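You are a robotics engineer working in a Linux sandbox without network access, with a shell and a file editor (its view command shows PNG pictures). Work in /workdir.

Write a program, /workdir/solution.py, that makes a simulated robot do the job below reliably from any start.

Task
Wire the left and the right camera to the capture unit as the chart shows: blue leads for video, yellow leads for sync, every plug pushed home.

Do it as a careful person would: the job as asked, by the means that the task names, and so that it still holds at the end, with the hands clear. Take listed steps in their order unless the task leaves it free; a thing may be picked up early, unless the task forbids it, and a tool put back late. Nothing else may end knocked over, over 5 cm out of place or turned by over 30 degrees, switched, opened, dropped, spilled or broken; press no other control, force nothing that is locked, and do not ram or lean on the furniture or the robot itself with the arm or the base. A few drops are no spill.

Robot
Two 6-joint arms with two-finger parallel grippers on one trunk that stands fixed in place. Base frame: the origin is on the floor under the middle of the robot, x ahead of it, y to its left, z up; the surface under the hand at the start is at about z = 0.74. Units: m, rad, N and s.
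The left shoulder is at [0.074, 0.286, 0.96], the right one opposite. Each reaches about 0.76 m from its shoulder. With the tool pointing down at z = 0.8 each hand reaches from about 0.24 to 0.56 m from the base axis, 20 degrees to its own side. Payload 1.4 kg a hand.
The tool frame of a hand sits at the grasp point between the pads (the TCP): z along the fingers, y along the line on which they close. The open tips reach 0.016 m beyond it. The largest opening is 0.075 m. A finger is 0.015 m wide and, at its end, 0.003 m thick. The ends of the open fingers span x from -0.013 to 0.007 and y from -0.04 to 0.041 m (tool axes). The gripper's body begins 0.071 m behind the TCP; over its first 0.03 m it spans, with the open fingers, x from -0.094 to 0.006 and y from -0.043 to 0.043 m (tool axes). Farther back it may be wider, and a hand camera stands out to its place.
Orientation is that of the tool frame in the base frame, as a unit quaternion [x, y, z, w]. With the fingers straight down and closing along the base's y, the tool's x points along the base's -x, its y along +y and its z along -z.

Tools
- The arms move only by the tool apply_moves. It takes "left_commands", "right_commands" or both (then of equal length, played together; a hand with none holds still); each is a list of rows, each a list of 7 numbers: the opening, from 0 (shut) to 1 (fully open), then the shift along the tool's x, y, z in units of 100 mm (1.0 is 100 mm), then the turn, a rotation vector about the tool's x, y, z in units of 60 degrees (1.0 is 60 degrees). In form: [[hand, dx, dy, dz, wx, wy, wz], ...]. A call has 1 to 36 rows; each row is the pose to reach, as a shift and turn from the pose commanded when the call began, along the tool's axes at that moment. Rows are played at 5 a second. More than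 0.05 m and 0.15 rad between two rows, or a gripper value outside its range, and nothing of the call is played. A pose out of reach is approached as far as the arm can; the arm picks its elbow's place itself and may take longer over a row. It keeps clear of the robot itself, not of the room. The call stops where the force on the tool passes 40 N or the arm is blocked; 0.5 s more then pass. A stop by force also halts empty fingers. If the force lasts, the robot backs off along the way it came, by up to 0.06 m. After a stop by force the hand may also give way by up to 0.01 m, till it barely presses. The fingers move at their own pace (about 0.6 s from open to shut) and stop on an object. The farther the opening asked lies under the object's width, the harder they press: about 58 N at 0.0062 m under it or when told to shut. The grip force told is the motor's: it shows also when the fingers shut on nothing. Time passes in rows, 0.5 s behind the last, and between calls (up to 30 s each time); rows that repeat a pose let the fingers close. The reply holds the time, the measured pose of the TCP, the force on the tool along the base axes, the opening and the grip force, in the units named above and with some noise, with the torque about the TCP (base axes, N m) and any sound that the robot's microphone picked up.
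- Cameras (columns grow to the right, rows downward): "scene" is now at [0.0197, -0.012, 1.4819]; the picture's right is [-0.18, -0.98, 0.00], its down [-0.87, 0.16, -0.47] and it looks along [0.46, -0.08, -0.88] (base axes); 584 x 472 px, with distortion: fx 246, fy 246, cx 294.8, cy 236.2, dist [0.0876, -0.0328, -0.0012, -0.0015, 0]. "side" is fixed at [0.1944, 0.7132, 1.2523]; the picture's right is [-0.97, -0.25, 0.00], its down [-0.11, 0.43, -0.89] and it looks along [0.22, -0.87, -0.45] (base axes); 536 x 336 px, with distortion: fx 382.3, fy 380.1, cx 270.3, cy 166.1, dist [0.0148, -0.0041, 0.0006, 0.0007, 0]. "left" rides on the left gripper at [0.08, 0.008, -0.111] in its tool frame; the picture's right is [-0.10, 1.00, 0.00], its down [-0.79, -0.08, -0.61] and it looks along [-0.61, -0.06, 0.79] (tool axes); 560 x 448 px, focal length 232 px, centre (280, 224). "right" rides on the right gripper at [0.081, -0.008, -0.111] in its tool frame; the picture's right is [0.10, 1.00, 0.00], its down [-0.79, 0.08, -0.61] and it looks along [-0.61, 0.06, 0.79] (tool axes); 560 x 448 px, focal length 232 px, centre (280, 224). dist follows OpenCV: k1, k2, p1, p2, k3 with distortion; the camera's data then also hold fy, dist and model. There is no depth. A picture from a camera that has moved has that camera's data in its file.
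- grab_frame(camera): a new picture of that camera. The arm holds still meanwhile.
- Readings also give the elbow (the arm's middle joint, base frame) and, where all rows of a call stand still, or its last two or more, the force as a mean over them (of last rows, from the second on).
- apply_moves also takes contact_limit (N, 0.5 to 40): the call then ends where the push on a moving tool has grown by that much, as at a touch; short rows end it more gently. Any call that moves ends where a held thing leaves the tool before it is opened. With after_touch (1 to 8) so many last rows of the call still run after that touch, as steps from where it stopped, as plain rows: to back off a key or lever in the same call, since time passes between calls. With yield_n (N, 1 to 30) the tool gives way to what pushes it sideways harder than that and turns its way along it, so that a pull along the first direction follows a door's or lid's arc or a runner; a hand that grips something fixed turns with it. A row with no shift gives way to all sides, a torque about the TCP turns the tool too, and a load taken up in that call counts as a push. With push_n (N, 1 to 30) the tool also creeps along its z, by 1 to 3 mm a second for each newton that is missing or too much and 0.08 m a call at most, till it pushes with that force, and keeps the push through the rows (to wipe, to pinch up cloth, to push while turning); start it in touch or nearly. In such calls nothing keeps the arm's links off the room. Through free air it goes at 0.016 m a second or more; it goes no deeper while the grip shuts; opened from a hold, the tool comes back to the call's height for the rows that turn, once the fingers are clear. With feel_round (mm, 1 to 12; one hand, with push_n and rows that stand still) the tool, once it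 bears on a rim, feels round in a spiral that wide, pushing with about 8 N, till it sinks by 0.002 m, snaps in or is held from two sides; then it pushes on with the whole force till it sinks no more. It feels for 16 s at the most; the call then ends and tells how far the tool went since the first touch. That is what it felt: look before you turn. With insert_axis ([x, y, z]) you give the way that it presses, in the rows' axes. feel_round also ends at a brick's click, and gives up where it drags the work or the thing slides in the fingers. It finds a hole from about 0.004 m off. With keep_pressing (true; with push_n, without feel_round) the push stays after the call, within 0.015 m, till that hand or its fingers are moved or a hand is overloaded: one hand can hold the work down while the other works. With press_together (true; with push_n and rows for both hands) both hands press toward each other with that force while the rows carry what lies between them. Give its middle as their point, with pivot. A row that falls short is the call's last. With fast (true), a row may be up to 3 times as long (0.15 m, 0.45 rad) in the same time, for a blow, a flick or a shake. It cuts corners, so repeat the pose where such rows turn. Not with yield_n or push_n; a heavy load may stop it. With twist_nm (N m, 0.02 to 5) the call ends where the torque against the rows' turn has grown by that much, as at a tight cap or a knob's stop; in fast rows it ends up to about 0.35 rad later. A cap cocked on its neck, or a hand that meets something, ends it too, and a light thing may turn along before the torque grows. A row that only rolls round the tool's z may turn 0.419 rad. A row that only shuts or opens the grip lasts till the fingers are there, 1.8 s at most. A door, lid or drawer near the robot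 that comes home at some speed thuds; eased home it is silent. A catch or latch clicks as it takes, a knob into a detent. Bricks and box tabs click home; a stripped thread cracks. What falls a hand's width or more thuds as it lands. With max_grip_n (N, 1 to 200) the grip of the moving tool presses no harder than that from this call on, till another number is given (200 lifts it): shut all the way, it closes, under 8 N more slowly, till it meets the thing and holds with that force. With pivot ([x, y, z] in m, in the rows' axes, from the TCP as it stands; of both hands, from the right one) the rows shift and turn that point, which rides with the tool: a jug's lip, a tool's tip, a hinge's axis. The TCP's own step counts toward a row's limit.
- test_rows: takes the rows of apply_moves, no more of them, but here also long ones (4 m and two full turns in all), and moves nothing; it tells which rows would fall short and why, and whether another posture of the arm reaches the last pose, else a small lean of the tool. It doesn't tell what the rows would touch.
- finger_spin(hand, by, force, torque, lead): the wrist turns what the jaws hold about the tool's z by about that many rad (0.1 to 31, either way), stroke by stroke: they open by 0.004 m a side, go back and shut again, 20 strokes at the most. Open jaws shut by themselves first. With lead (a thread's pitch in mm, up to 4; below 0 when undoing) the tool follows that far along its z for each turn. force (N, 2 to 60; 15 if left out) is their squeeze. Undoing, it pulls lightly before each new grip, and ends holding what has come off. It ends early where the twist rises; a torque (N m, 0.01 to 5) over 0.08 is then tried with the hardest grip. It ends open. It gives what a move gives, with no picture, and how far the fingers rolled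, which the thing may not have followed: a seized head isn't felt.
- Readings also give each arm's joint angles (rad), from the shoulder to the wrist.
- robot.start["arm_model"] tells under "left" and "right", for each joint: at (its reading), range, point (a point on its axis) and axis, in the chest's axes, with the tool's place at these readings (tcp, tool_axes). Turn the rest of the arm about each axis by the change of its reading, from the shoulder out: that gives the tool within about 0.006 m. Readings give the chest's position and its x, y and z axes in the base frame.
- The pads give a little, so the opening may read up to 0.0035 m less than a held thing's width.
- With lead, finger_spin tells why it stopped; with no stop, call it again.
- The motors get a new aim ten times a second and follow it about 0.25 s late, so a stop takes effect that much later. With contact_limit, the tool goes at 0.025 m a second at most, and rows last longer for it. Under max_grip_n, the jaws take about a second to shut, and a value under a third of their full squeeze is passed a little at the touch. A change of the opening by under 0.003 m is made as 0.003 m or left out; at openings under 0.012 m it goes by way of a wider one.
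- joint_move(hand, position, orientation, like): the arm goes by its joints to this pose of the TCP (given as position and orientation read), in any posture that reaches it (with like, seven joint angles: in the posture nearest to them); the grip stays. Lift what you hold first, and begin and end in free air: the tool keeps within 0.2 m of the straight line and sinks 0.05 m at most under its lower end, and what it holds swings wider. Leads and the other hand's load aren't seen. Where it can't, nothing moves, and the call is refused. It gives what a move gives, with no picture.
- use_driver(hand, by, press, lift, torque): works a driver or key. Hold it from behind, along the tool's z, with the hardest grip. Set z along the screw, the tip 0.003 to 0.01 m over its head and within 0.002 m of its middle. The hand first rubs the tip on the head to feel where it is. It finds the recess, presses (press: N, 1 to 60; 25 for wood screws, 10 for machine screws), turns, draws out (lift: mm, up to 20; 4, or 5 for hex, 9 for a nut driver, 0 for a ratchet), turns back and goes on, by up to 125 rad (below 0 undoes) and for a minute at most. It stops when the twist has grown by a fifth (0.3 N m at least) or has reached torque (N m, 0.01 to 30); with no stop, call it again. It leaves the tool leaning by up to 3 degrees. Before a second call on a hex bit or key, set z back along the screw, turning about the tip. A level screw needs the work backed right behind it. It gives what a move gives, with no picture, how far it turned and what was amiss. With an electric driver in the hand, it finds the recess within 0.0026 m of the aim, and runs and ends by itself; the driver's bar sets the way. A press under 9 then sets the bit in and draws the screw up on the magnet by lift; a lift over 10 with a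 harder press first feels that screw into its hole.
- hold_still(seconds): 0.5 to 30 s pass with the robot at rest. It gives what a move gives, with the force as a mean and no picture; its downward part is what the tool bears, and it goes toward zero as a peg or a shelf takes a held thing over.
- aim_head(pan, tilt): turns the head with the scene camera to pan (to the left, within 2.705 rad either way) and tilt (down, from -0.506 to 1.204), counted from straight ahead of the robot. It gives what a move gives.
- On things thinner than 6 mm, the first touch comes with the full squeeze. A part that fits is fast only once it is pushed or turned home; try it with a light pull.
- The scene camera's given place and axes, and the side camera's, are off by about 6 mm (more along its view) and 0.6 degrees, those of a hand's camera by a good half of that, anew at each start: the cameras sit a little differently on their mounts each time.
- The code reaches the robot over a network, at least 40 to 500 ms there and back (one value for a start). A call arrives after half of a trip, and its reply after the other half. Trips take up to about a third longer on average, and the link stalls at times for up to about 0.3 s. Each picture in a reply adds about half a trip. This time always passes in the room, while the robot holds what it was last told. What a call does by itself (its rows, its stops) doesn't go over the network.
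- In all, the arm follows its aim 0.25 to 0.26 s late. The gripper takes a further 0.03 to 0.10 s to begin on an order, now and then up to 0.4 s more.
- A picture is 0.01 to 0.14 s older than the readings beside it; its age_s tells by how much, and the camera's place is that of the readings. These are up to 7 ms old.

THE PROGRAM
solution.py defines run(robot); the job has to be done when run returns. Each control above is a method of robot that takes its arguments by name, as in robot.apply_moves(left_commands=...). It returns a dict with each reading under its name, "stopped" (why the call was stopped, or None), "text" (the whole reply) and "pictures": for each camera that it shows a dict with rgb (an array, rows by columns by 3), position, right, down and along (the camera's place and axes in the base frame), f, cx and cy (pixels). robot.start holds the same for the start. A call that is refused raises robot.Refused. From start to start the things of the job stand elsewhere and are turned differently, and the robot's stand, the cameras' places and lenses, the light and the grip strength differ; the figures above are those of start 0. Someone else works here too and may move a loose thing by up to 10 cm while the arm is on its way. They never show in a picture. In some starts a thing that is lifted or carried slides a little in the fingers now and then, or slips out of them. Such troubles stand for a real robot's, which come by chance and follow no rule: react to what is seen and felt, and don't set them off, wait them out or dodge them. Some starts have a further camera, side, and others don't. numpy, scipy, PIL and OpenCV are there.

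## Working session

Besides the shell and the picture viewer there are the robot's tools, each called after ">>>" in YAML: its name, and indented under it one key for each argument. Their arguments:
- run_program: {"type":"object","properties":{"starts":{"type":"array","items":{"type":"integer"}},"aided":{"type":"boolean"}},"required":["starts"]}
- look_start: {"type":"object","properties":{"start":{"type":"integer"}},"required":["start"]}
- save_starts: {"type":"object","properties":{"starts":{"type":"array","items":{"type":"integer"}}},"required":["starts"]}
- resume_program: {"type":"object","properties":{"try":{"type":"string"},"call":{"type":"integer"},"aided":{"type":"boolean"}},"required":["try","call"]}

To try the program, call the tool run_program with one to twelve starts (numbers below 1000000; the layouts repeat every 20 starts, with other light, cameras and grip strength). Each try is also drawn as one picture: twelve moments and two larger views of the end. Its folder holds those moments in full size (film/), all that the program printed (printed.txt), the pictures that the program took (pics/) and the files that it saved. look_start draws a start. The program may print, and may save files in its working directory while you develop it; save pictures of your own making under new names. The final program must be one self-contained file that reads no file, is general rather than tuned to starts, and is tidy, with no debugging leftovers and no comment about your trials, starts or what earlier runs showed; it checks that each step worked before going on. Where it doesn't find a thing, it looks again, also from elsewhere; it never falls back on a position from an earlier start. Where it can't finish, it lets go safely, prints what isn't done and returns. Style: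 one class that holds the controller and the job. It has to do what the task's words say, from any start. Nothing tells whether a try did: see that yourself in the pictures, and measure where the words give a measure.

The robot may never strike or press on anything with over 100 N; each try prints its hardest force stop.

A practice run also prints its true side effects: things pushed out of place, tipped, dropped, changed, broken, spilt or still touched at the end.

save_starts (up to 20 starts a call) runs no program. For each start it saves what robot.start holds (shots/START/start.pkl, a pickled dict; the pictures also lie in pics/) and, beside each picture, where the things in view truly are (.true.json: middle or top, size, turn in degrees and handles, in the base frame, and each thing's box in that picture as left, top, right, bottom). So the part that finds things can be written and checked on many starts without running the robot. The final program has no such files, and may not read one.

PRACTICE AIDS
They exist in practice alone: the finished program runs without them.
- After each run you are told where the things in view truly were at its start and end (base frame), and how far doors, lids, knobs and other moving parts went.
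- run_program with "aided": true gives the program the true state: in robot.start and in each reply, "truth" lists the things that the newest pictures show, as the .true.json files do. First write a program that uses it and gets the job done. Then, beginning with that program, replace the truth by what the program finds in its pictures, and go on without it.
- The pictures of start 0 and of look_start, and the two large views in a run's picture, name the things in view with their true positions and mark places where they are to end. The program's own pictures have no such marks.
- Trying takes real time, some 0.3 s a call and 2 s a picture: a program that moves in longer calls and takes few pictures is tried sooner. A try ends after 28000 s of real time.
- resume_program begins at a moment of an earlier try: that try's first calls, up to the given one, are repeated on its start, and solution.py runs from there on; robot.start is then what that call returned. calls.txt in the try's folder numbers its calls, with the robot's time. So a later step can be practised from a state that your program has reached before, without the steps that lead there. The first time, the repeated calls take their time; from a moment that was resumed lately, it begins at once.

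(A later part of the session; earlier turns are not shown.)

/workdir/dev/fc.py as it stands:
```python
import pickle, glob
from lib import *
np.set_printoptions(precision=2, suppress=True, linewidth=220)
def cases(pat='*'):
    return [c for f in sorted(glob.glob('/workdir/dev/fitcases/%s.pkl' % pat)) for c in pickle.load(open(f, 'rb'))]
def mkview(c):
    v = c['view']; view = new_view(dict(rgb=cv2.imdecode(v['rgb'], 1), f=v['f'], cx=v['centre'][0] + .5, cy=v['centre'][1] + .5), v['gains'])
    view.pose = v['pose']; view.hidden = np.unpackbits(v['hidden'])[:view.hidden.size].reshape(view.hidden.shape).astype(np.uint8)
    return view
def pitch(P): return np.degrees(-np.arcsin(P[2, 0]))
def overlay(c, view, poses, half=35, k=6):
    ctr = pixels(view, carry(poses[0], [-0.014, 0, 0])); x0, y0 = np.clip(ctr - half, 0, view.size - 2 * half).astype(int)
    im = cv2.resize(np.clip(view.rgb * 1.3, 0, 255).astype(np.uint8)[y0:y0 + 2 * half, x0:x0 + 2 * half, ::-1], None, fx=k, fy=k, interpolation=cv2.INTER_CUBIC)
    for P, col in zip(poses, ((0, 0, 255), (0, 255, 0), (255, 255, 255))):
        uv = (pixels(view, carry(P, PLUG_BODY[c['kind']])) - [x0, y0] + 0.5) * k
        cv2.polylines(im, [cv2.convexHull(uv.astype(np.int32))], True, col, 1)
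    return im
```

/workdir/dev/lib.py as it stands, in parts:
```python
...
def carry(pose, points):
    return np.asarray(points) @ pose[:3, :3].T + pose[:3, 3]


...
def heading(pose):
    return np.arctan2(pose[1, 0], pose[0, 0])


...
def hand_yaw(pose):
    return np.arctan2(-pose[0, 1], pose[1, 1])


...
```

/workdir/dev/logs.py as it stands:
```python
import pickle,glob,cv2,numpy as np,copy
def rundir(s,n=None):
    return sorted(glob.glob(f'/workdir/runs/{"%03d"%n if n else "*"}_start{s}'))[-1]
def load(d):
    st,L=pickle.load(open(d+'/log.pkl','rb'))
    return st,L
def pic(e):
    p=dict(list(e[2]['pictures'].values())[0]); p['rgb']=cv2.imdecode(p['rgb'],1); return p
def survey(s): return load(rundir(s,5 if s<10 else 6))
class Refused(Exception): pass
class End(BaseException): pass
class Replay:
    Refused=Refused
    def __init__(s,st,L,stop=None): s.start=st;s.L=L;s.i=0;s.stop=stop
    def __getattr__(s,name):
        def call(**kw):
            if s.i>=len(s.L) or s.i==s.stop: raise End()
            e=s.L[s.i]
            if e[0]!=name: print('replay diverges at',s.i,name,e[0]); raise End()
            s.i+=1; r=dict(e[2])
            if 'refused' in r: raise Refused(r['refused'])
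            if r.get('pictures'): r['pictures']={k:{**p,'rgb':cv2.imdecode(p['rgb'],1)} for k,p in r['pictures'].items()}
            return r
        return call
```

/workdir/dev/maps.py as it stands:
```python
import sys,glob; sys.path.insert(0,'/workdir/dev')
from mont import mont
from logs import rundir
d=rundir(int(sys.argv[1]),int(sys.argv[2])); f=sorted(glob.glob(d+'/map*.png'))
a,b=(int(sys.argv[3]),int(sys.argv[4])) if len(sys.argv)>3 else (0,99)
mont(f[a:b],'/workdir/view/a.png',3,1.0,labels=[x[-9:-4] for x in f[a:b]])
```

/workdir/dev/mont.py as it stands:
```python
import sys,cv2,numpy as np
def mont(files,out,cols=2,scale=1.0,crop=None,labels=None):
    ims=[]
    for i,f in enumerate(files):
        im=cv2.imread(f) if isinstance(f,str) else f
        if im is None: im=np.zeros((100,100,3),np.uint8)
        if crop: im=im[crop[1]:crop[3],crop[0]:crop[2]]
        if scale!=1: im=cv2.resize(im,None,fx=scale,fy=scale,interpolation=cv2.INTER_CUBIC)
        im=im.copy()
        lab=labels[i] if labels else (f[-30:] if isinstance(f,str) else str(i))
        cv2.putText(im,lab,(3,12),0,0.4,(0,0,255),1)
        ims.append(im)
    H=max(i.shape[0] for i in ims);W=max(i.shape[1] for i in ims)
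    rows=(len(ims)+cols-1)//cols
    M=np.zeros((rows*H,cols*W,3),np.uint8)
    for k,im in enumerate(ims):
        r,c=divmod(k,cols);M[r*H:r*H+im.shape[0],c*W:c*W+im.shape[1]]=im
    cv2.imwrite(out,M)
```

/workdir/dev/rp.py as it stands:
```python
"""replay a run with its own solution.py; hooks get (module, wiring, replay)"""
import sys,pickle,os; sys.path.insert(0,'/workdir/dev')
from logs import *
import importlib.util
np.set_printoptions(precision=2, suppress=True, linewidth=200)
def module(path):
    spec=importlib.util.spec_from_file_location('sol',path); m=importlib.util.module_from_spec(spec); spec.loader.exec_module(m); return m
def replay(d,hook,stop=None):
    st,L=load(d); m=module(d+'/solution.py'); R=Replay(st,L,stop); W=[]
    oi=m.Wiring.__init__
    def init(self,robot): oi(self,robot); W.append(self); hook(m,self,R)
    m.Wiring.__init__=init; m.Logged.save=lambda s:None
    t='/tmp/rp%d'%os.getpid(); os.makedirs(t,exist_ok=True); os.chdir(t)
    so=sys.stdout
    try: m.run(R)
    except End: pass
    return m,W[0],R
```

```bash
cd /workdir/dev; python - <<'E'
from logs import *
st,L=load(rundir(22,26))
for i,(n,kw,r) in enumerate(L[:175]):
    if n=='grab_frame':
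        T=[t for t in r.get('truth',[]) if 'video' in t['name']]
        print(i+1,kw['camera'],[(t['name'][6:],t['centre']) for t in T])
    elif r.get('heard') or r.get('stopped'): print(i+1,n,r.get('time'),r.get('heard'),r.get('stopped'))
E
python maps.py 22 26 0 6
```

```text
6 left [('lead', [0.232, 0.037, 0.743]), ('plug', [0.234, 0.285, 0.747]), ('plug', [0.229, -0.212, 0.747]), ('lead', [0.342, 0.139, 0.743]), ('plug', [0.342, 0.387, 0.747]), ('plug', [0.344, -0.109, 0.747])]
8 left [('lead', [0.232, 0.037, 0.743]), ('plug', [0.234, 0.285, 0.747]), ('plug', [0.229, -0.212, 0.747]), ('lead', [0.342, 0.139, 0.743]), ('plug', [0.342, 0.387, 0.747]), ('plug', [0.344, -0.109, 0.747])]
10 left [('lead', [0.232, 0.037, 0.743]), ('plug', [0.234, 0.285, 0.747]), ('plug', [0.229, -0.212, 0.747]), ('lead', [0.342, 0.139, 0.743]), ('plug', [0.342, 0.387, 0.747]), ('plug', [0.344, -0.109, 0.747])]
13 right [('lead', [0.232, 0.037, 0.743]), ('plug', [0.234, 0.285, 0.747]), ('plug', [0.229, -0.212, 0.747]), ('lead', [0.342, 0.139, 0.743]), ('plug', [0.342, 0.387, 0.747]), ('plug', [0.344, -0.109, 0.747])]
15 right [('lead', [0.232, 0.037, 0.743]), ('plug', [0.234, 0.285, 0.747]), ('plug', [0.229, -0.212, 0.747]), ('lead', [0.342, 0.139, 0.743]), ('plug', [0.342, 0.387, 0.747]), ('plug', [0.344, -0.109, 0.747])]
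17 right [('lead', [0.232, 0.037, 0.743]), ('plug', [0.234, 0.285, 0.747]), ('plug', [0.229, -0.212, 0.747]), ('lead', [0.342, 0.139, 0.743]), ('plug', [0.342, 0.387, 0.747]), ('plug', [0.344, -0.109, 0.747])]
20 right [('lead', [0.232, 0.037, 0.743]), ('plug', [0.234, 0.285, 0.747]), ('plug', [0.229, -0.212, 0.747]), ('lead', [0.342, 0.139, 0.743]), ('plug', [0.342, 0.387, 0.747]), ('plug', [0.344, -0.109, 0.747])]
22 right [('lead', [0.232, 0.037, 0.743]), ('plug', [0.234, 0.285, 0.747]), ('plug', [0.229, -0.212, 0.747]), ('lead', [0.342, 0.139, 0.743]), ('plug', [0.342, 0.387, 0.747]), ('plug', [0.344, -0.109, 0.747])]
24 left [('lead', [0.232, 0.037, 0.743]), ('plug', [0.234, 0.285, 0.747]), ('plug', [0.229, -0.212, 0.747]), ('lead', [0.342, 0.139, 0.743]), ('plug', [0.342, 0.387, 0.747]), ('plug', [0.344, -0.109, 0.747])]
26 left [('lead', [0.232, 0.037, 0.743]), ('plug', [0.234, 0.285, 0.747]), ('plug', [0.229, -0.212, 0.747]), ('lead', [0.342, 0.139, 0.743]), ('plug', [0.342, 0.387, 0.747]), ('plug', [0.344, -0.109, 0.747])]
31 left [('lead', [0.232, 0.037, 0.743]), ('plug', [0.234, 0.285, 0.747]), ('plug', [0.229, -0.212, 0.747]), ('lead', [0.342, 0.139, 0.743]), ('plug', [0.342, 0.387, 0.747]), ('plug', [0.344, -0.109, 0.747])]
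33 left [('lead', [0.232, 0.037, 0.743]), ('plug', [0.234, 0.285, 0.747]), ('plug', [0.229, -0.212, 0.747]), ('lead', [0.342, 0.139, 0.743]), ('plug', [0.342, 0.387, 0.747]), ('plug', [0.344, -0.109, 0.747])]
37 left [('lead', [0.232, 0.037, 0.743]), ('plug', [0.234, 0.285, 0.747]), ('plug', [0.229, -0.212, 0.747]), ('lead', [0.342, 0.139, 0.743]), ('plug', [0.342, 0.387, 0.747]), ('plug', [0.344, -0.109, 0.747])]
39 left [('lead', [0.232, 0.037, 0.743]), ('plug', [0.234, 0.285, 0.747]), ('plug', [0.229, -0.212, 0.747]), ('lead', [0.342, 0.139, 0.743]), ('plug', [0.342, 0.387, 0.747]), ('plug', [0.344, -0.109, 0.747])]
42 left [('lead', [0.232, 0.037, 0.743]), ('plug', [0.234, 0.285, 0.747]), ('plug', [0.229, -0.212, 0.747]), ('lead', [0.338, 0.139, 0.743]), ('plug', [0.341, 0.386, 0.747]), ('plug', [0.344, -0.109, 0.747])]
45 apply_moves 109.8 snap None
50 left [('lead', [0.232, 0.037, 0.743]), ('plug', [0.234, 0.285, 0.747]), ('plug', [0.229, -0.212, 0.747]), ('lead', [0.337, 0.139, 0.743]), ('plug', [0.341, 0.386, 0.747]), ('plug', [0.344, -0.109, 0.747])]
52 left [('lead', [0.232, 0.037, 0.743]), ('plug', [0.234, 0.285, 0.747]), ('plug', [0.229, -0.212, 0.747]), ('lead', [0.337, 0.139, 0.743]), ('plug', [0.341, 0.386, 0.747]), ('plug', [0.344, -0.109, 0.747])]
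54 right [('lead', [0.232, 0.037, 0.743]), ('plug', [0.234, 0.285, 0.747]), ('plug', [0.229, -0.212, 0.747]), ('lead', [0.337, 0.139, 0.743]), ('plug', [0.341, 0.386, 0.747]), ('plug', [0.344, -0.109, 0.747])]
56 right [('lead', [0.232, 0.037, 0.743]), ('plug', [0.234, 0.285, 0.747]), ('plug', [0.229, -0.212, 0.747]), ('lead', [0.337, 0.139, 0.743]), ('plug', [0.341, 0.386, 0.747]), ('plug', [0.344, -0.109, 0.747])]
61 left [('lead', [0.232, 0.037, 0.743]), ('plug', [0.234, 0.285, 0.747]), ('plug', [0.229, -0.212, 0.747]), ('lead', [0.337, 0.139, 0.743]), ('plug', [0.341, 0.386, 0.747]), ('plug', [0.344, -0.109, 0.747])]
63 left [('lead', [0.232, 0.037, 0.743]), ('plug', [0.234, 0.285, 0.747]), ('plug', [0.229, -0.212, 0.747]), ('lead', [0.337, 0.139, 0.743]), ('plug', [0.341, 0.386, 0.747]), ('plug', [0.344, -0.109, 0.747])]
66 left [('lead', [0.232, 0.037, 0.743]), ('plug', [0.234, 0.285, 0.747]), ('plug', [0.229, -0.212, 0.747]), ('lead', [0.338, 0.139, 0.743]), ('plug', [0.341, 0.386, 0.747]), ('plug', [0.344, -0.109, 0.747])]
68 left [('lead', [0.232, 0.037, 0.743]), ('plug', [0.234, 0.285, 0.747]), ('plug', [0.229, -0.212, 0.747]), ('lead', [0.338, 0.139, 0.743]), ('plug', [0.341, 0.386, 0.747]), ('plug', [0.344, -0.109, 0.747])]
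71 left [('lead', [0.232, 0.037, 0.743]), ('plug', [0.234, 0.285, 0.747]), ('plug', [0.229, -0.212, 0.747]), ('lead', [0.338, 0.139, 0.743]), ('plug', [0.341, 0.386, 0.747]), ('plug', [0.344, -0.109, 0.747])]
74 apply_moves 182.6 snap None
79 left [('lead', [0.232, 0.037, 0.743]), ('plug', [0.234, 0.285, 0.747]), ('plug', [0.229, -0.212, 0.747]), ('lead', [0.338, 0.139, 0.743]), ('plug', [0.341, 0.386, 0.747]), ('plug', [0.344, -0.109, 0.747])]
81 left [('lead', [0.232, 0.037, 0.743]), ('plug', [0.234, 0.285, 0.747]), ('plug', [0.229, -0.212, 0.747]), ('lead', [0.338, 0.139, 0.743]), ('plug', [0.341, 0.386, 0.747]), ('plug', [0.344, -0.109, 0.747])]
83 right [('lead', [0.232, 0.037, 0.743]), ('plug', [0.234, 0.285, 0.747]), ('plug', [0.229, -0.212, 0.747]), ('lead', [0.338, 0.139, 0.743]), ('plug', [0.341, 0.386, 0.747]), ('plug', [0.344, -0.109, 0.747])]
85 right [('lead', [0.232, 0.037, 0.743]), ('plug', [0.234, 0.285, 0.747]), ('plug', [0.229, -0.212, 0.747]), ('lead', [0.338, 0.139, 0.743]), ('plug', [0.341, 0.386, 0.747]), ('plug', [0.344, -0.109, 0.747])]
90 left [('lead', [0.232, 0.037, 0.743]), ('plug', [0.234, 0.285, 0.747]), ('plug', [0.229, -0.212, 0.747]), ('lead', [0.338, 0.139, 0.743]), ('plug', [0.341, 0.386, 0.747]), ('plug', [0.344, -0.109, 0.747])]
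93 left [('lead', [0.232, 0.037, 0.743]), ('plug', [0.234, 0.285, 0.747]), ('plug', [0.229, -0.212, 0.747]), ('lead', [0.338, 0.139, 0.743]), ('plug', [0.341, 0.386, 0.747]), ('plug', [0.344, -0.109, 0.747])]
96 left [('lead', [0.232, 0.037, 0.743]), ('plug', [0.234, 0.285, 0.747]), ('plug', [0.229, -0.212, 0.747]), ('lead', [0.314, 0.193, 0.758]), ('plug', [0.416, 0.348, 0.809]), ('plug', [0.339, -0.042, 0.747])]
98 left [('lead', [0.232, 0.037, 0.743]), ('plug', [0.234, 0.285, 0.747]), ('plug', [0.229, -0.212, 0.747]), ('lead', [0.334, 0.193, 0.758]), ('plug', [0.459, 0.349, 0.808]), ('plug', [0.338, -0.042, 0.747])]
101 left [('lead', [0.232, 0.037, 0.743]), ('plug', [0.234, 0.285, 0.747]), ('plug', [0.229, -0.212, 0.747]), ('lead', [0.326, 0.194, 0.755]), ('plug', [0.447, 0.349, 0.801]), ('plug', [0.338, -0.042, 0.747])]
106 left [('lead', [0.232, 0.037, 0.743]), ('plug', [0.234, 0.285, 0.747]), ('plug', [0.229, -0.212, 0.747]), ('lead', [0.326, 0.193, 0.755]), ('plug', [0.448, 0.349, 0.8]), ('plug', [0.338, -0.042, 0.747])]
110 left [('lead', [0.232, 0.037, 0.743]), ('plug', [0.234, 0.285, 0.747]), ('plug', [0.229, -0.212, 0.747]), ('lead', [0.321, 0.193, 0.758]), ('plug', [0.429, 0.348, 0.81]), ('plug', [0.338, -0.042, 0.747])]
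112 left [('lead', [0.232, 0.037, 0.743]), ('plug', [0.234, 0.285, 0.747]), ('plug', [0.229, -0.212, 0.747]), ('lead', [0.334, 0.193, 0.758]), ('plug', [0.459, 0.349, 0.808]), ('plug', [0.338, -0.042, 0.747])]
115 left [('lead', [0.232, 0.037, 0.743]), ('plug', [0.234, 0.285, 0.747]), ('plug', [0.229, -0.212, 0.747]), ('lead', [0.325, 0.193, 0.755]), ('plug', [0.448, 0.349, 0.8]), ('plug', [0.338, -0.042, 0.747])]
120 left [('lead', [0.232, 0.037, 0.743]), ('plug', [0.234, 0.285, 0.747]), ('plug', [0.229, -0.212, 0.747]), ('lead', [0.325, 0.193, 0.756]), ('plug', [0.447, 0.349, 0.802]), ('plug', [0.338, -0.042, 0.747])]
125 left [('lead', [0.232, 0.037, 0.743]), ('plug', [0.234, 0.285, 0.747]), ('plug', [0.229, -0.212, 0.747]), ('lead', [0.325, 0.193, 0.755]), ('plug', [0.447, 0.349, 0.798]), ('plug', [0.338, -0.042, 0.747])]
129 left [('lead', [0.232, 0.037, 0.743]), ('plug', [0.234, 0.285, 0.747]), ('plug', [0.229, -0.212, 0.747]), ('lead', [0.32, 0.193, 0.758]), ('plug', [0.429, 0.348, 0.811]), ('plug', [0.338, -0.042, 0.747])]
131 left [('lead', [0.232, 0.037, 0.743]), ('plug', [0.234, 0.285, 0.747]), ('plug', [0.229, -0.212, 0.747]), ('lead', [0.333, 0.192, 0.759]), ('plug', [0.459, 0.348, 0.808]), ('plug', [0.338, -0.042, 0.747])]
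134 left [('lead', [0.232, 0.037, 0.743]), ('plug', [0.234, 0.285, 0.747]), ('plug', [0.229, -0.212, 0.747]), ('lead', [0.324, 0.192, 0.756]), ('plug', [0.447, 0.348, 0.8]), ('plug', [0.338, -0.042, 0.747])]
138 apply_moves 320.6 None stopped in row 9 (left hand): the arm was blocked; the commanded pose is now the measured one
141 apply_moves 324.8 None stopped in row 9 (left hand): the arm was blocked; the commanded pose is now the measured one
144 apply_moves 328.9 None stopped in row 9 (left hand): the arm was blocked; the commanded pose is now the measured one
147 apply_moves 333.0 None stopped in row 8 (left hand): the arm was blocked; the commanded pose is now the measured one
150 apply_moves 337.1 None stopped in row 9 (left hand): the arm was blocked; the commanded pose is now the measured one
156 apply_moves 350.5 thud, thud, thud None
159 left [('lead', [0.173, -0.27, 0.027]), ('plug', [0.206, -0.513, 0.007]), ('plug', [0.188, -0.03, 0.053]), ('lead', [0.315, 0.194, 0.753]), ('plug', [0.446, 0.35, 0.801]), ('plug', [0.331, -0.036, 0.747])]
167 left [('lead', [0.173, -0.27, 0.027]), ('plug', [0.206, -0.513, 0.007]), ('plug', [0.188, -0.03, 0.053]), ('lead', [0.279, 0.153, 0.743]), ('plug', [0.339, 0.389, 0.747]), ('plug', [0.333, -0.067, 0.747])]
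169 left [('lead', [0.173, -0.27, 0.027]), ('plug', [0.206, -0.513, 0.007]), ('plug', [0.188, -0.03, 0.053]), ('lead', [0.279, 0.153, 0.743]), ('plug', [0.339, 0.389, 0.747]), ('plug', [0.333, -0.067, 0.747])]
171 right [('lead', [0.173, -0.27, 0.027]), ('plug', [0.206, -0.513, 0.007]), ('plug', [0.188, -0.03, 0.053]), ('lead', [0.279, 0.153, 0.743]), ('plug', [0.339, 0.389, 0.747]), ('plug', [0.333, -0.067, 0.747])]
173 right [('lead', [0.173, -0.27, 0.027]), ('plug', [0.206, -0.513, 0.007]), ('plug', [0.188, -0.03, 0.053]), ('lead', [0.279, 0.153, 0.743]), ('plug', [0.339, 0.389, 0.747]), ('plug', [0.333, -0.067, 0.747])]
```

View /workdir/view/a.png

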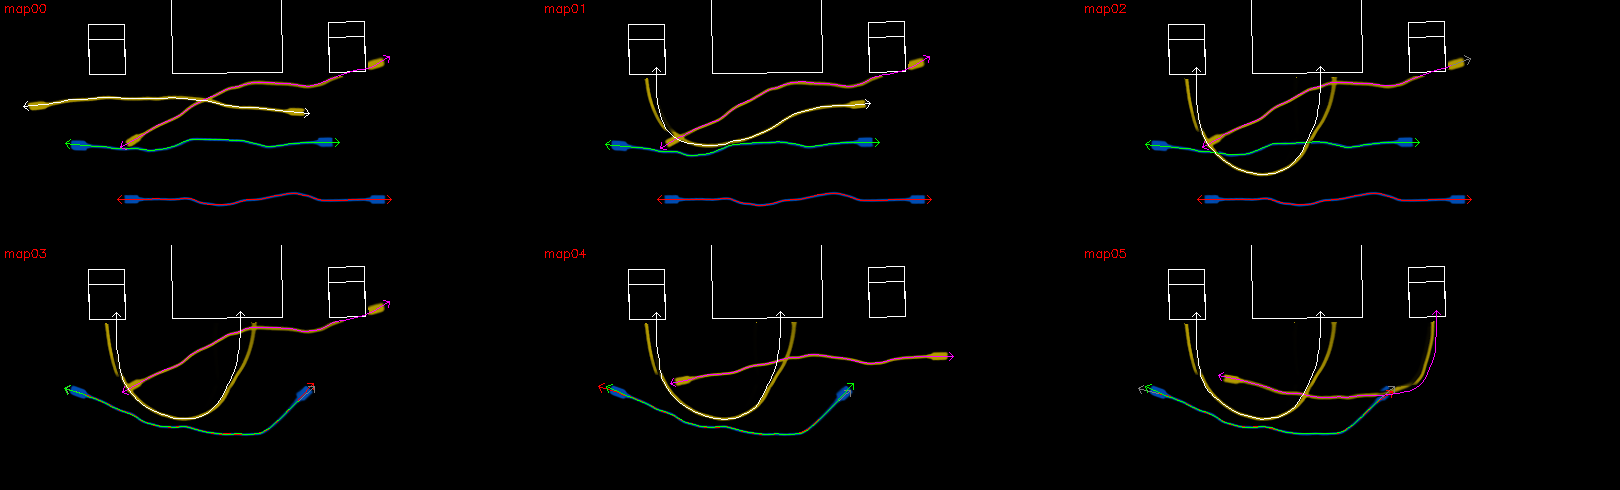

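```bash
cd /workdir && grep -nE "SURVEY|PLUG IN|SHIFT|SETBACK|UNPLUG" runs/026_start24/trace.txt | cut -c1-170; sed -n '/PLUG IN.*camera., .left., 0/,/SETBACK/p' runs/026_start24/trace.txt | head -70 | cut -c1-170; cat dev/dumpfits.py dev/t35.py dev/logs.py
```

```text
1:26 SURVEY 0 0 c16 by65 pp | 0 c14 by65 pp | 1 c23 by32 pp | 1 c21 by32 pp []
2:26 PLUG IN 0.91 ('camera', 'left', 0) left (0, 35, 0) 0.0312 [334. 376. 747.] 90.0
54:119 SETBACK the plug does not go into the left video socket of the camera
55:133 SURVEY 1 0 c17 by52 pp | 0 c14 by52 pp | 1 c22 by35 pp | 1 c21 by35 pp []
56:133 PLUG IN 0.93 ('camera', 'left', 1) left (0, 35, 0) 0.0284 [409.5 265.9 747. ] 84.0
68:161 SURVEY 2 0 c13 by62 pp | 0 c18 by62 pp | 1 c22 by61 pp | 1 c24 by61 pS [-0.2]
69:161 PLUG IN -0.37 ('unit', 'left', 1) left (0, 35, 0) 0.0204 [ 335.1 -251.7  747. ] -102.0
81:191 SURVEY 3 0 c14 byinf pp | 0 c19 byinf pp | 1 c22 by56 pp | 1 c21 by56 SS [-0.3  0.1]
82:191 PLUG IN 0.93 ('camera', 'left', 0) left (0, 35, 0) 0.0312 [333.5 387.9 747. ] 84.0
154:327 SETBACK the plug does not go into the left video socket of the camera
155:341 SURVEY 4 0 c19 byinf pp | 0 c14 byinf pp | 1 c22 by61 pp | 1 c20 by61 SS [-0.1  0.1]
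156:341 PLUG IN 1.31 ('camera', 'left', 0) left (10, 35, 0) 0.0336 [324. 388. 747.] 90.0
170:376 SURVEY 5 0 c14 by45 pp | 0 c27 by45 pS | 1 c22 by65 pp | 1 c21 by65 SS [-0.3 -0.3 -0.1]
171:376 PLUG IN -0.7 ('unit', 'left', 0) right (0, 35, 0) 0.0312 [ 380.3 -147.3  747. ] -72.0
184:405 SURVEY 6 0 c13 by82 pp | 0 c23 by82 SS | 1 c22 byinf pp | 1 c25 byinf SS [-0.4 -0.4 -0.4 -0. ]
185:405 PLUG IN 1.35 ('camera', 'right', 0) right (0, 35, 0) 0.0312 [ 340.9 -393.7  747. ] -78.0
207:456 SURVEY 7 0 c17 byinf pS | 0 c22 byinf SS | 1 c17 byinf pp | 1 c26 byinf SS [-0.4 -0.4 -0.6 -0.3 -0.1]
208:456 SHIFT 0.38 ('unit', 'right', 0) left 0 (180, 35, 0) 0.0232 [245.5 127.9 747. ] 84.0 [119.3 -12.5   0.    0.    0.   -0. ]
213:480 SURVEY 8 0 c24 by109 pS | 0 c23 by109 SS | 1 c31 byinf pp | 1 c30 byinf SS [-0.3  0.1 -0.4 -0.3  0.1]
214:480 PLUG IN -0.7 ('unit', 'right', 0) left (0, 35, 0) 0.0312 [373.  112.1 747. ] 60.0
229:512 SURVEY 9 0 c14 by88 SS | 0 c24 by88 SS | 1 c14 byinf pp | 1 c29 byinf SS [-0.3  0.2 -0.4 -0.2 -0.3  0. ]
230:512 PLUG IN 1.45 ('camera', 'right', 1) right (0, 35, 0) 0.0284 [ 258.5 -419.9  747. ] -96.0
246:553 SURVEY 10 0 c13 by103 SS | 0 c24 by103 SS | 1 c18 by57 pS | 1 c28 by57 SS [-0.3 -0.3 -0.4 -0.3 -0.2 -0.1 -0.4]
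247:553 PLUG IN -0.63 ('unit', 'right', 1) right (0, 35, 0) 0.0284 [269.5 137.9 747. ] 84.0
259:581 SURVEY 11 0 c15 by91 SS | 0 c24 by91 SS | 1 c15 by111 SS | 1 c27 by111 SS [-0.4 -0.3 -0.3 -0.3 -0.3  0.  -0.4 -0.2]
26 PLUG IN 0.91 ('camera', 'left', 0) left (0, 35, 0) 0.0312 [334. 376. 747.] 90.0
31 hover 53 0.8689 [ 1.   1.7  0.8 11.2 15.3 46.3]
32 touch 0.003 [ -0.7  -0.8   2.4  -2.1  10.3 -14.7] [-6.  -1.6 10.5]
34 down 43 0.6825 [  1.1  -0.6  -0.9 -37.2 -45.2  -4.8] [1.  1.3 2.4]
35 shut 0.0151
38 held 39 0.7091 [  1.   -0.5  -5.5 -19.4 -41.2 -30.4] [ -1.4  -0.5  -8.9 -21.9 127.2 -28.7] [10.7]
39 feel 0.008 [3.7] [-5.   1.8  2.3]
40 face [3.5]
43 held 31 0.5536 [ 0.1 -0.3 -0.3  4.6 40.2 -0.7] [ -4.8  -0.5  -7.8 -16.8 167.3 -30.2] [8.]
44 stroke [0.  0.5] [ 0.3 -0.5 -1.7  5.3 15.8 -4.2]
45 push 8 [ 1.5 -0.6 -4.8  1.9 24.5 -9.9] False
48 held 30 0.5357 [  0.1  -0.3   0.4   6.7 -23.3  -6.4] [ -4.6  -0.8  -7.4 -11.1 143.9 -36.9] [7.8]
49 stroke [0.  0.5] [ 0.2 -0.3 -1.7  2.9 10.  -5.9]
50 push 8 [ 2.1 -0.6 -5.  -0.6 22.8 -7.5] False
52 held 30 0.5357 [ 0.7  0.2 -0.6  7.2 -1.2  4.5] [ -4.   -0.6  -8.1  -3.6 142.6 -33. ] [8.5]
53 feel 0.008 [1.7] [-4.7  0.1  1.1]
54 face [0.8]
57 held 27 0.4821 [  0.1  -0.1   0.3  10.3 -11.3  -0.7] [ -4.7  -0.7  -7.5   6.5 131.1 -34.3] [7.4]
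58 stroke [0.  0.5] [ 0.6 -0.1 -2.5 -1.3 11.7 -2.2]
59 push 8 [ 2.7 -0.7 -5.3 -2.4 21.3 -7.1] False
60 push 20 [  4.5  -0.7  -6.2   0.9  29.4 -11.5] False
61 push 24 [  4.7  -0.7  -6.1   2.   33.3 -12.4] False
64 push 29 [  4.   -0.3  -6.    2.4  32.8 -12.5] False
67 push 29 [  3.8  -0.5  -6.2   0.9  31.3 -13.7] False
70 push 35 [  4.   -0.2  -5.2  -0.9  18.3 -15.1] False
73 push 35 [  4.1  -0.6  -5.2  -3.2  11.4 -17.7] False
74 push -8 [-13.5   2.9 -13.8   5.5  45.4  -0.2] False
77 held 26 0.4643 [ 0.1 -0.  -0.3 13.2 19.4 -1.9] [ -4.7  -0.7  -7.7  19.9 150.3 -37. ] [8.]
78 stroke [0.  2.3] [ 0.6  0.2 -0.9  2.  12.3  0.8]
79 push 8 [ 1.7 -0.4 -4.7 -1.4 22.7 -8.8] False
82 held 23 0.4259 [ 0.  -0.   0.2 13.6 13.1  2.6] [ -4.6  -0.7  -7.5  34.  163.2 -35.3] [8.1]
83 stroke [ 0.  -1.3] [ 1.5 -0.4 -3.4  4.9  6.3 -3.3]
84 push 8 [ 2.  -0.5 -4.6 -1.7 19.7 -8.1] False
86 held 42 0.7 [   0.3   -0.2   -0.     5.6 -117.   -11.4] [ -4.3  -1.   -7.6  36.5  46.3 -49. ] [5.]
87 feel 0.008 [0.4] [-5.4  0.1  0.7]
88 face [-0.6]
91 held 31 0.5536 [ 0.1 -0.2 -0.3  4.7 91.8 -1.5] [ -3.6  -1.2  -8.2  43.4 138.  -48.9] [8.6]
92 stroke [0.  0.5] [ 0.8  0.3 -1.7  2.4  8.7 -1.4]
93 push 8 [ 1.2  0.5 -4.7  5.4 24.2 -7.3] False
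96 held 32 0.5818 [ 0.1  0.4  0.   0.3 13.  11.4] [ -3.6  -0.8  -8.1  44.8 150.7 -37.2] [9.1]
97 stroke [1.8 0.5] [ 1.5  1.8 -0.8 -1.2  6.  -4.4]
98 push 8 [ 1.3  1.7 -5.9  2.  26.4 -6.4] False
101 held 32 0.5818 [ 0.  -0.2 -0.1  6.2 -7.2 -3. ] [ -3.6  -0.9  -8.3  50.6 143.4 -40.8] [9.]
102 stroke [-1.8  0.5] [ 1.2 -1.4 -1.2 -1.8  5.1 -2.2]
103 push 8 [  2.2  -0.8  -3.9   0.7  21.4 -10.4] False
104 push 20 [  5.3  -1.   -7.    4.1  26.2 -14.4] False
105 push 24 [  5.4  -1.   -6.9   4.8  29.8 -15.7] False
108 push 29 [  4.6  -0.9  -7.2   5.5  30.7 -16.3] False
111 push 29 [  4.8  -0.7  -6.9   5.8  27.1 -17.3] False
114 push 35 [  4.1  -0.2  -5.3   3.8  11.1 -16.8] False
117 push 35 [  4.8  -0.5  -5.5   1.9   5.2 -18.9] False
118 push -8 [-13.6   3.  -14.    5.8  46.2   2.2] False
119 SETBACK the plug does not go into the left video socket of the camera
191 PLUG IN 0.93 ('camera', 'left', 0) left (0, 35, 0) 0.0312 [333.5 387.9 747. ] 84.0
196 hover 56 0.9032 [  1.    3.7   0.9  28.7  -6.2 101.3]
197 touch 0.003 [  0.9  -0.7   3.   -3.4   2.7 -10.6] [-6.1 -3.9 11.5]
199 down 46 0.7419 [  0.6  -0.8  -1.1 -21.1  -1.8  -5. ] [ 3.1 -0.7  3. ]
200 shut 0.0151
202 held 51 0.8644 [ 0.4 -0.3 -0.3  0.5 45.  -6.4] [-2.8 -0.3 -1.5  0.6 32.9 -6.4] [5.9]
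203 feel 0.008 [1.5] [-7.7 -0.1  0.7]
204 face [1.1]
207 held 53 0.8689 [  0.   -0.1   0.5   9.7 -18.2 -13.3] [ -3.8  -0.4  -0.7  10.   14.7 -19.9] [4.]
208 stroke [0.  0.5] [ 1.7 -0.2 -1.6 -2.1  9.8  2.9]
209 push 8 [ 1.9 -0.2 -3.  -2.1 18.3 -3. ] False
212 held 49 0.8033 [ 0.   0.1  0.1 -1.1  0.4 -0.8] [ -3.8  -0.3  -0.6   8.8  15.1 -20.7] [3.9]
213 stroke [0.  0.5] [ 1.3 -0.3 -0.7 -0.8  6.4  0.2]
214 push 8 [ 2.5 -0.4 -1.1 -2.8 19.4 -2. ] False
215 push 20 [ 8.1 -0.6 -0.8 -5.2 12.5 -5.5] False
218 push 24 [ 8.5 -0.6 -0.7 -5.2 10.6 -5.8] False
221 push 29 [ 9.1 -0.4 -0.5 -5.8  7.2 -5.1] False
"""dumpfits.py RUN starts -> /workdir/dev/fitcases/RUN_START.pkl"""
from rp import *
os.makedirs('/workdir/dev/fitcases', exist_ok=True)
n = int(sys.argv[1])
for s in map(int, sys.argv[2].split(',')):
    d = rundir(s, n); out = []
    def hook(m, w, R):
        S = pickle.load(open(d + '/states.pkl', 'rb')); it = iter([e['leads'] for e in S for _ in (0, 1)])
        m.find_leads = lambda views, tint, kind, seated: [L for L in next(it) if L.kind == kind]
        def truth(kind, place):
            r = R.L[R.i - 1][2]
            T = [t for t in r.get('truth', []) if m.KIND_NAME[kind] + ' plug' in t['name']]
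            return min(T, key=lambda t: np.linalg.norm(place - t['centre'])) if T else None
        def pack(view):
            return dict(rgb=cv2.imencode('.png', np.asarray(pic(R.L[R.i - 1])['rgb']))[1], f=view.f, centre=view.centre, pose=view.pose.copy(), hidden=np.packbits(view.hidden > 0), gains=w.grip.arm.gains)
        o = m.fit_lying_plug
        def flp(view, kind, plug, doubt, *a):
            f = o(view, kind, plug, doubt, *a)
            out.append(dict(what='hover' if doubt > 0.004 else 'down', s=s, c=R.i, view=pack(view), kind=kind, plug=plug.copy(), args=(doubt, *a), truth=truth(kind, plug[:3, 3]), fit=f.pose.copy(), hits=f.hits, share=f.share, style=w.grip.style, direct=w.grip.direct, tool=m.true_tool(w.grip.arm)))
            return f
        m.fit_lying_plug = flp
        o2 = m.fit_plug
        def fp(view, kind, guesses, shifts, degrees, reaches):
            f = o2(view, kind, guesses, shifts, degrees, reaches)
            if len(guesses) == 15:
                out.append(dict(what='held', s=s, c=R.i, view=pack(view), kind=kind, plug=guesses[0].copy(), args=(shifts, degrees, reaches), truth=truth(kind, guesses[0][:3, 3]), fit=f.pose.copy(), hits=f.hits, share=f.share, tool=m.true_tool(w.grip.arm)))
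            return f
        m.fit_plug = fp
    m, w, R = replay(d, hook)
    pickle.dump(out, open('/workdir/dev/fitcases/%03d_%02d.pkl' % (n, s), 'wb')); print(s, len(out), R.i, len(R.L))
from fc import *
S = []
for c in cases():
    if c['what'] != 'held' or c['truth'] is None: continue
    t = 90 - c['truth']['tilt']; view = mkview(c)
    G = [c['plug'] @ twist([-0.012, 0, up, 0, p, 0]) @ frame(X * 0.012) for up, p in product((0, -0.004, 0.004), (0, -0.2, 0.2, -0.45, 0.45))]
    f = fit_plug(view, c['kind'], G, *c['args'], trust=1.6); S.append(f.score)
    tip = lambda P: carry(P, X * 0.013)
    d = (tip(f.pose) - tip(c['fit'])) * 1000
    if abs(pitch(f.pose) - t) > 5 or f.score < 0.25 or np.abs(d).max() > 1.5 and abs(t - pitch(c['plug'])) < 6:
        print(c['s'], c['c'], c['kind'], 'true', t, 'old %d %.2f p%.0f' % (c['hits'], c['share'], pitch(c['fit'])), 'new %d %.2f s%.2f p%.0f' % (f.hits, f.share, f.score, pitch(f.pose)), d, 'from guess', (tip(f.pose) - tip(c['plug'])) * 1000)
print(np.percentile(S, [0, 1, 5, 25, 50]))
import pickle,glob,cv2,numpy as np,copy
def rundir(s,n=None):
    return sorted(glob.glob(f'/workdir/runs/{"%03d"%n if n else "*"}_start{s}'))[-1]
def load(d):
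    st,L=pickle.load(open(d+'/log.pkl','rb'))
    return st,L
def pic(e):
    p=dict(list(e[2]['pictures'].values())[0]); p['rgb']=cv2.imdecode(p['rgb'],1); return p
def survey(s): return load(rundir(s,5 if s<10 else 6))
class Refused(Exception): pass
class End(BaseException): pass
class Replay:
    Refused=Refused
    def __init__(s,st,L,stop=None): s.start=st;s.L=L;s.i=0;s.stop=stop
    def __getattr__(s,name):
        def call(**kw):
            if s.i>=len(s.L) or s.i==s.stop: raise End()
            e=s.L[s.i]
            if e[0]!=name: print('replay diverges at',s.i,name,e[0]); raise End()
            s.i+=1; r=dict(e[2])
            if 'refused' in r: raise Refused(r['refused'])
            if r.get('pictures'): r['pictures']={k:{**p,'rgb':cv2.imdecode(p['rgb'],1)} for k,p in r['pictures'].items()}
            return r
        return call
```

```bash
cd /workdir/dev && cat rp.py fc.py; sed -i 's/def fp(view, kind, guesses, shifts, degrees, reaches):/def fp(view, kind, guesses, shifts, degrees, reaches, **kw):/; s/f = o2(view, kind, guesses, shifts, degrees, reaches)/f = o2(view, kind, guesses, shifts, degrees, reaches, **kw)/' dumpfits.py; ls fitcases; (time python dumpfits.py 26 22,24,20,21,23,25) > /tmp/a.txt 2>&1 & (time python dumpfits.py 26 26,27,28,29,30,31) > /tmp/b.txt 2>&1; wait; cat /tmp/a.txt /tmp/b.txt
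```

```text
"""replay a run with its own solution.py; hooks get (module, wiring, replay)"""
import sys,pickle,os; sys.path.insert(0,'/workdir/dev')
from logs import *
import importlib.util
np.set_printoptions(precision=2, suppress=True, linewidth=200)
def module(path):
    spec=importlib.util.spec_from_file_location('sol',path); m=importlib.util.module_from_spec(spec); spec.loader.exec_module(m); return m
def replay(d,hook,stop=None):
    st,L=load(d); m=module(d+'/solution.py'); R=Replay(st,L,stop); W=[]
    oi=m.Wiring.__init__
    def init(self,robot): oi(self,robot); W.append(self); hook(m,self,R)
    m.Wiring.__init__=init; m.Logged.save=lambda s:None
    t='/tmp/rp%d'%os.getpid(); os.makedirs(t,exist_ok=True); os.chdir(t)
    so=sys.stdout
    try: m.run(R)
    except End: pass
    return m,W[0],R
import pickle, glob
from lib import *
np.set_printoptions(precision=2, suppress=True, linewidth=220)
def cases(pat='*'):
    return [c for f in sorted(glob.glob('/workdir/dev/fitcases/%s.pkl' % pat)) for c in pickle.load(open(f, 'rb'))]
def mkview(c):
    v = c['view']; view = new_view(dict(rgb=cv2.imdecode(v['rgb'], 1), f=v['f'], cx=v['centre'][0] + .5, cy=v['centre'][1] + .5), v['gains'])
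    view.pose = v['pose']; view.hidden = np.unpackbits(v['hidden'])[:view.hidden.size].reshape(view.hidden.shape).astype(np.uint8)
    return view
def pitch(P): return np.degrees(-np.arcsin(P[2, 0]))
def overlay(c, view, poses, half=35, k=6):
    ctr = pixels(view, carry(poses[0], [-0.014, 0, 0])); x0, y0 = np.clip(ctr - half, 0, view.size - 2 * half).astype(int)
    im = cv2.resize(np.clip(view.rgb * 1.3, 0, 255).astype(np.uint8)[y0:y0 + 2 * half, x0:x0 + 2 * half, ::-1], None, fx=k, fy=k, interpolation=cv2.INTER_CUBIC)
    for P, col in zip(poses, ((0, 0, 255), (0, 255, 0), (255, 255, 255))):
        uv = (pixels(view, carry(P, PLUG_BODY[c['kind']])) - [x0, y0] + 0.5) * k
        cv2.polylines(im, [cv2.convexHull(uv.astype(np.int32))], True, col, 1)
    return im
024_04.pkl
024_06.pkl
024_07.pkl
024_09.pkl
024_10.pkl
024_11.pkl
024_12.pkl
024_14.pkl
024_15.pkl
024_16.pkl
024_18.pkl
Setback: the plug has slid in the fingers
Setback: the left arm was stopped
Not done: the left video socket of the camera is not wired as the chart shows
Not done: the left video socket of the unit is not wired as the chart shows
Not done: the right video socket of the camera is not wired as the chart shows
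Not done: the right video socket of the unit is not wired as the chart shows
seated 4 surveys 40
22 99 999 999
Setback: the plug does not go into the left video socket of the camera
Setback: the plug does not go into the left video socket of the camera
seated 8 surveys 12
24 63 583 583
Setback: the fingers did not close on the plug as they should
Setback: the right arm was stopped
seated 8 surveys 12
20 45 357 357
seated 8 surveys 11
21 39 319 319
seated 8 surveys 13
23 43 364 364
seated 8 surveys 9
25 35 274 274

real	4m11.777s
user	4m8.748s
sys	0m0.960s
seated 8 surveys 10
26 38 308 308
seated 8 surveys 10
27 37 299 299
seated 8 surveys 11
28 38 323 323
seated 8 surveys 12
29 39 327 327
seated 8 surveys 13
30 36 351 351
Setback: the fingers do not land beside the plug
Setback: a sync plug is no longer where it was seen
seated 8 surveys 17
31 57 467 467

real	3m4.597s
user	3m1.258s
sys	0m0.927s
```

```bash
cd /workdir/dev && cat > t40.py <<'E'
from fc import *
from mont import mont
import sys
ims=[];labs=[]
for pat,cs in (('026_22',(96,101,134)),('026_24',(38,43,86,202,207,212)),('026_25',None)):
    C=[c for c in cases(pat) if c['what']=='held']
    for c in C:
        if (cs and c['c'] in cs) or (not cs and c['kind']==0 and len(ims)<12):
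            v=mkview(c); ims.append(overlay(c,v,[c['fit']],half=32,k=6)); labs.append('%d c%d %.2f'%(c['s'],c['c'],c['share']))
            print(c['s'],c['c'],c['truth']['centre'],c['truth']['yaw'],c['truth']['tilt'],carry(c['fit'],-X*0.0075)*1000, np.degrees(heading(c['fit'])), pitch(c['fit']), np.degrees(hand_yaw(c['tool'])))
mont(ims,'/workdir/view/a.png',4,1.0,labels=labs)
E
python t40.py
```

```text
22 96 [0.416, 0.348, 0.809] -89.0 88 [428.1  341.38 808.73] -0.6135272350953113 2.601509145504185 0.9216931182907167
22 101 [0.447, 0.349, 0.801] -88.0 91 [457.07 342.36 801.41] 0.05511789624768426 -0.5761883874552988 2.265507835332692
22 134 [0.447, 0.348, 0.8] -87.0 89 [457.66 342.13 800.13] 0.2717317721507834 0.9772735860386942 3.528679783323653
24 38 [0.414, 0.249, 0.801] -89.0 108 [423.82 245.25 803.33] -0.7036597236317989 9.718652006923417 1.05380011953772
24 43 [0.449, 0.246, 0.798] -89.0 118 [454.82 242.67 801.7 ] 0.4107745505241232 2.0613832471181754 2.169303407158826
24 86 [0.434, 0.251, 0.809] -88.0 120 [439.36 247.03 812.92] 0.1356251853716688 -6.991513085149052 2.6399615639641927
24 202 [0.417, 0.248, 0.811] -89.0 91 [425.87 244.72 809.85] 0.5966026041226744 2.7937292055736003 0.9827663443367568
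24 207 [0.449, 0.248, 0.801] -89.0 94 [456.91 244.31 801.69] -0.6070349616248044 -1.2564890182828612 0.5324882236194254
24 212 [0.447, 0.248, 0.8] -88.0 93 [455.11 244.31 800.49] 0.5198039919610229 0.05812070317808866 1.7038166310093528
25 93 [0.466, -0.137, 0.809] -92.0 91 [ 456.24 -134.6   809.22] -1.5021327627644785 -0.20183668542629754 -1.2397281388841788
25 98 [0.496, -0.131, 0.8] -90.0 91 [ 484.73 -128.98  800.48] -0.31621173745661774 -1.4032572869569133 0.18104385911295595
25 121 [0.467, 0.118, 0.803] -89.0 91 [457.38 120.41 802.88] 0.32472567393347573 0.11956172627154016 0.6403005224402119
```

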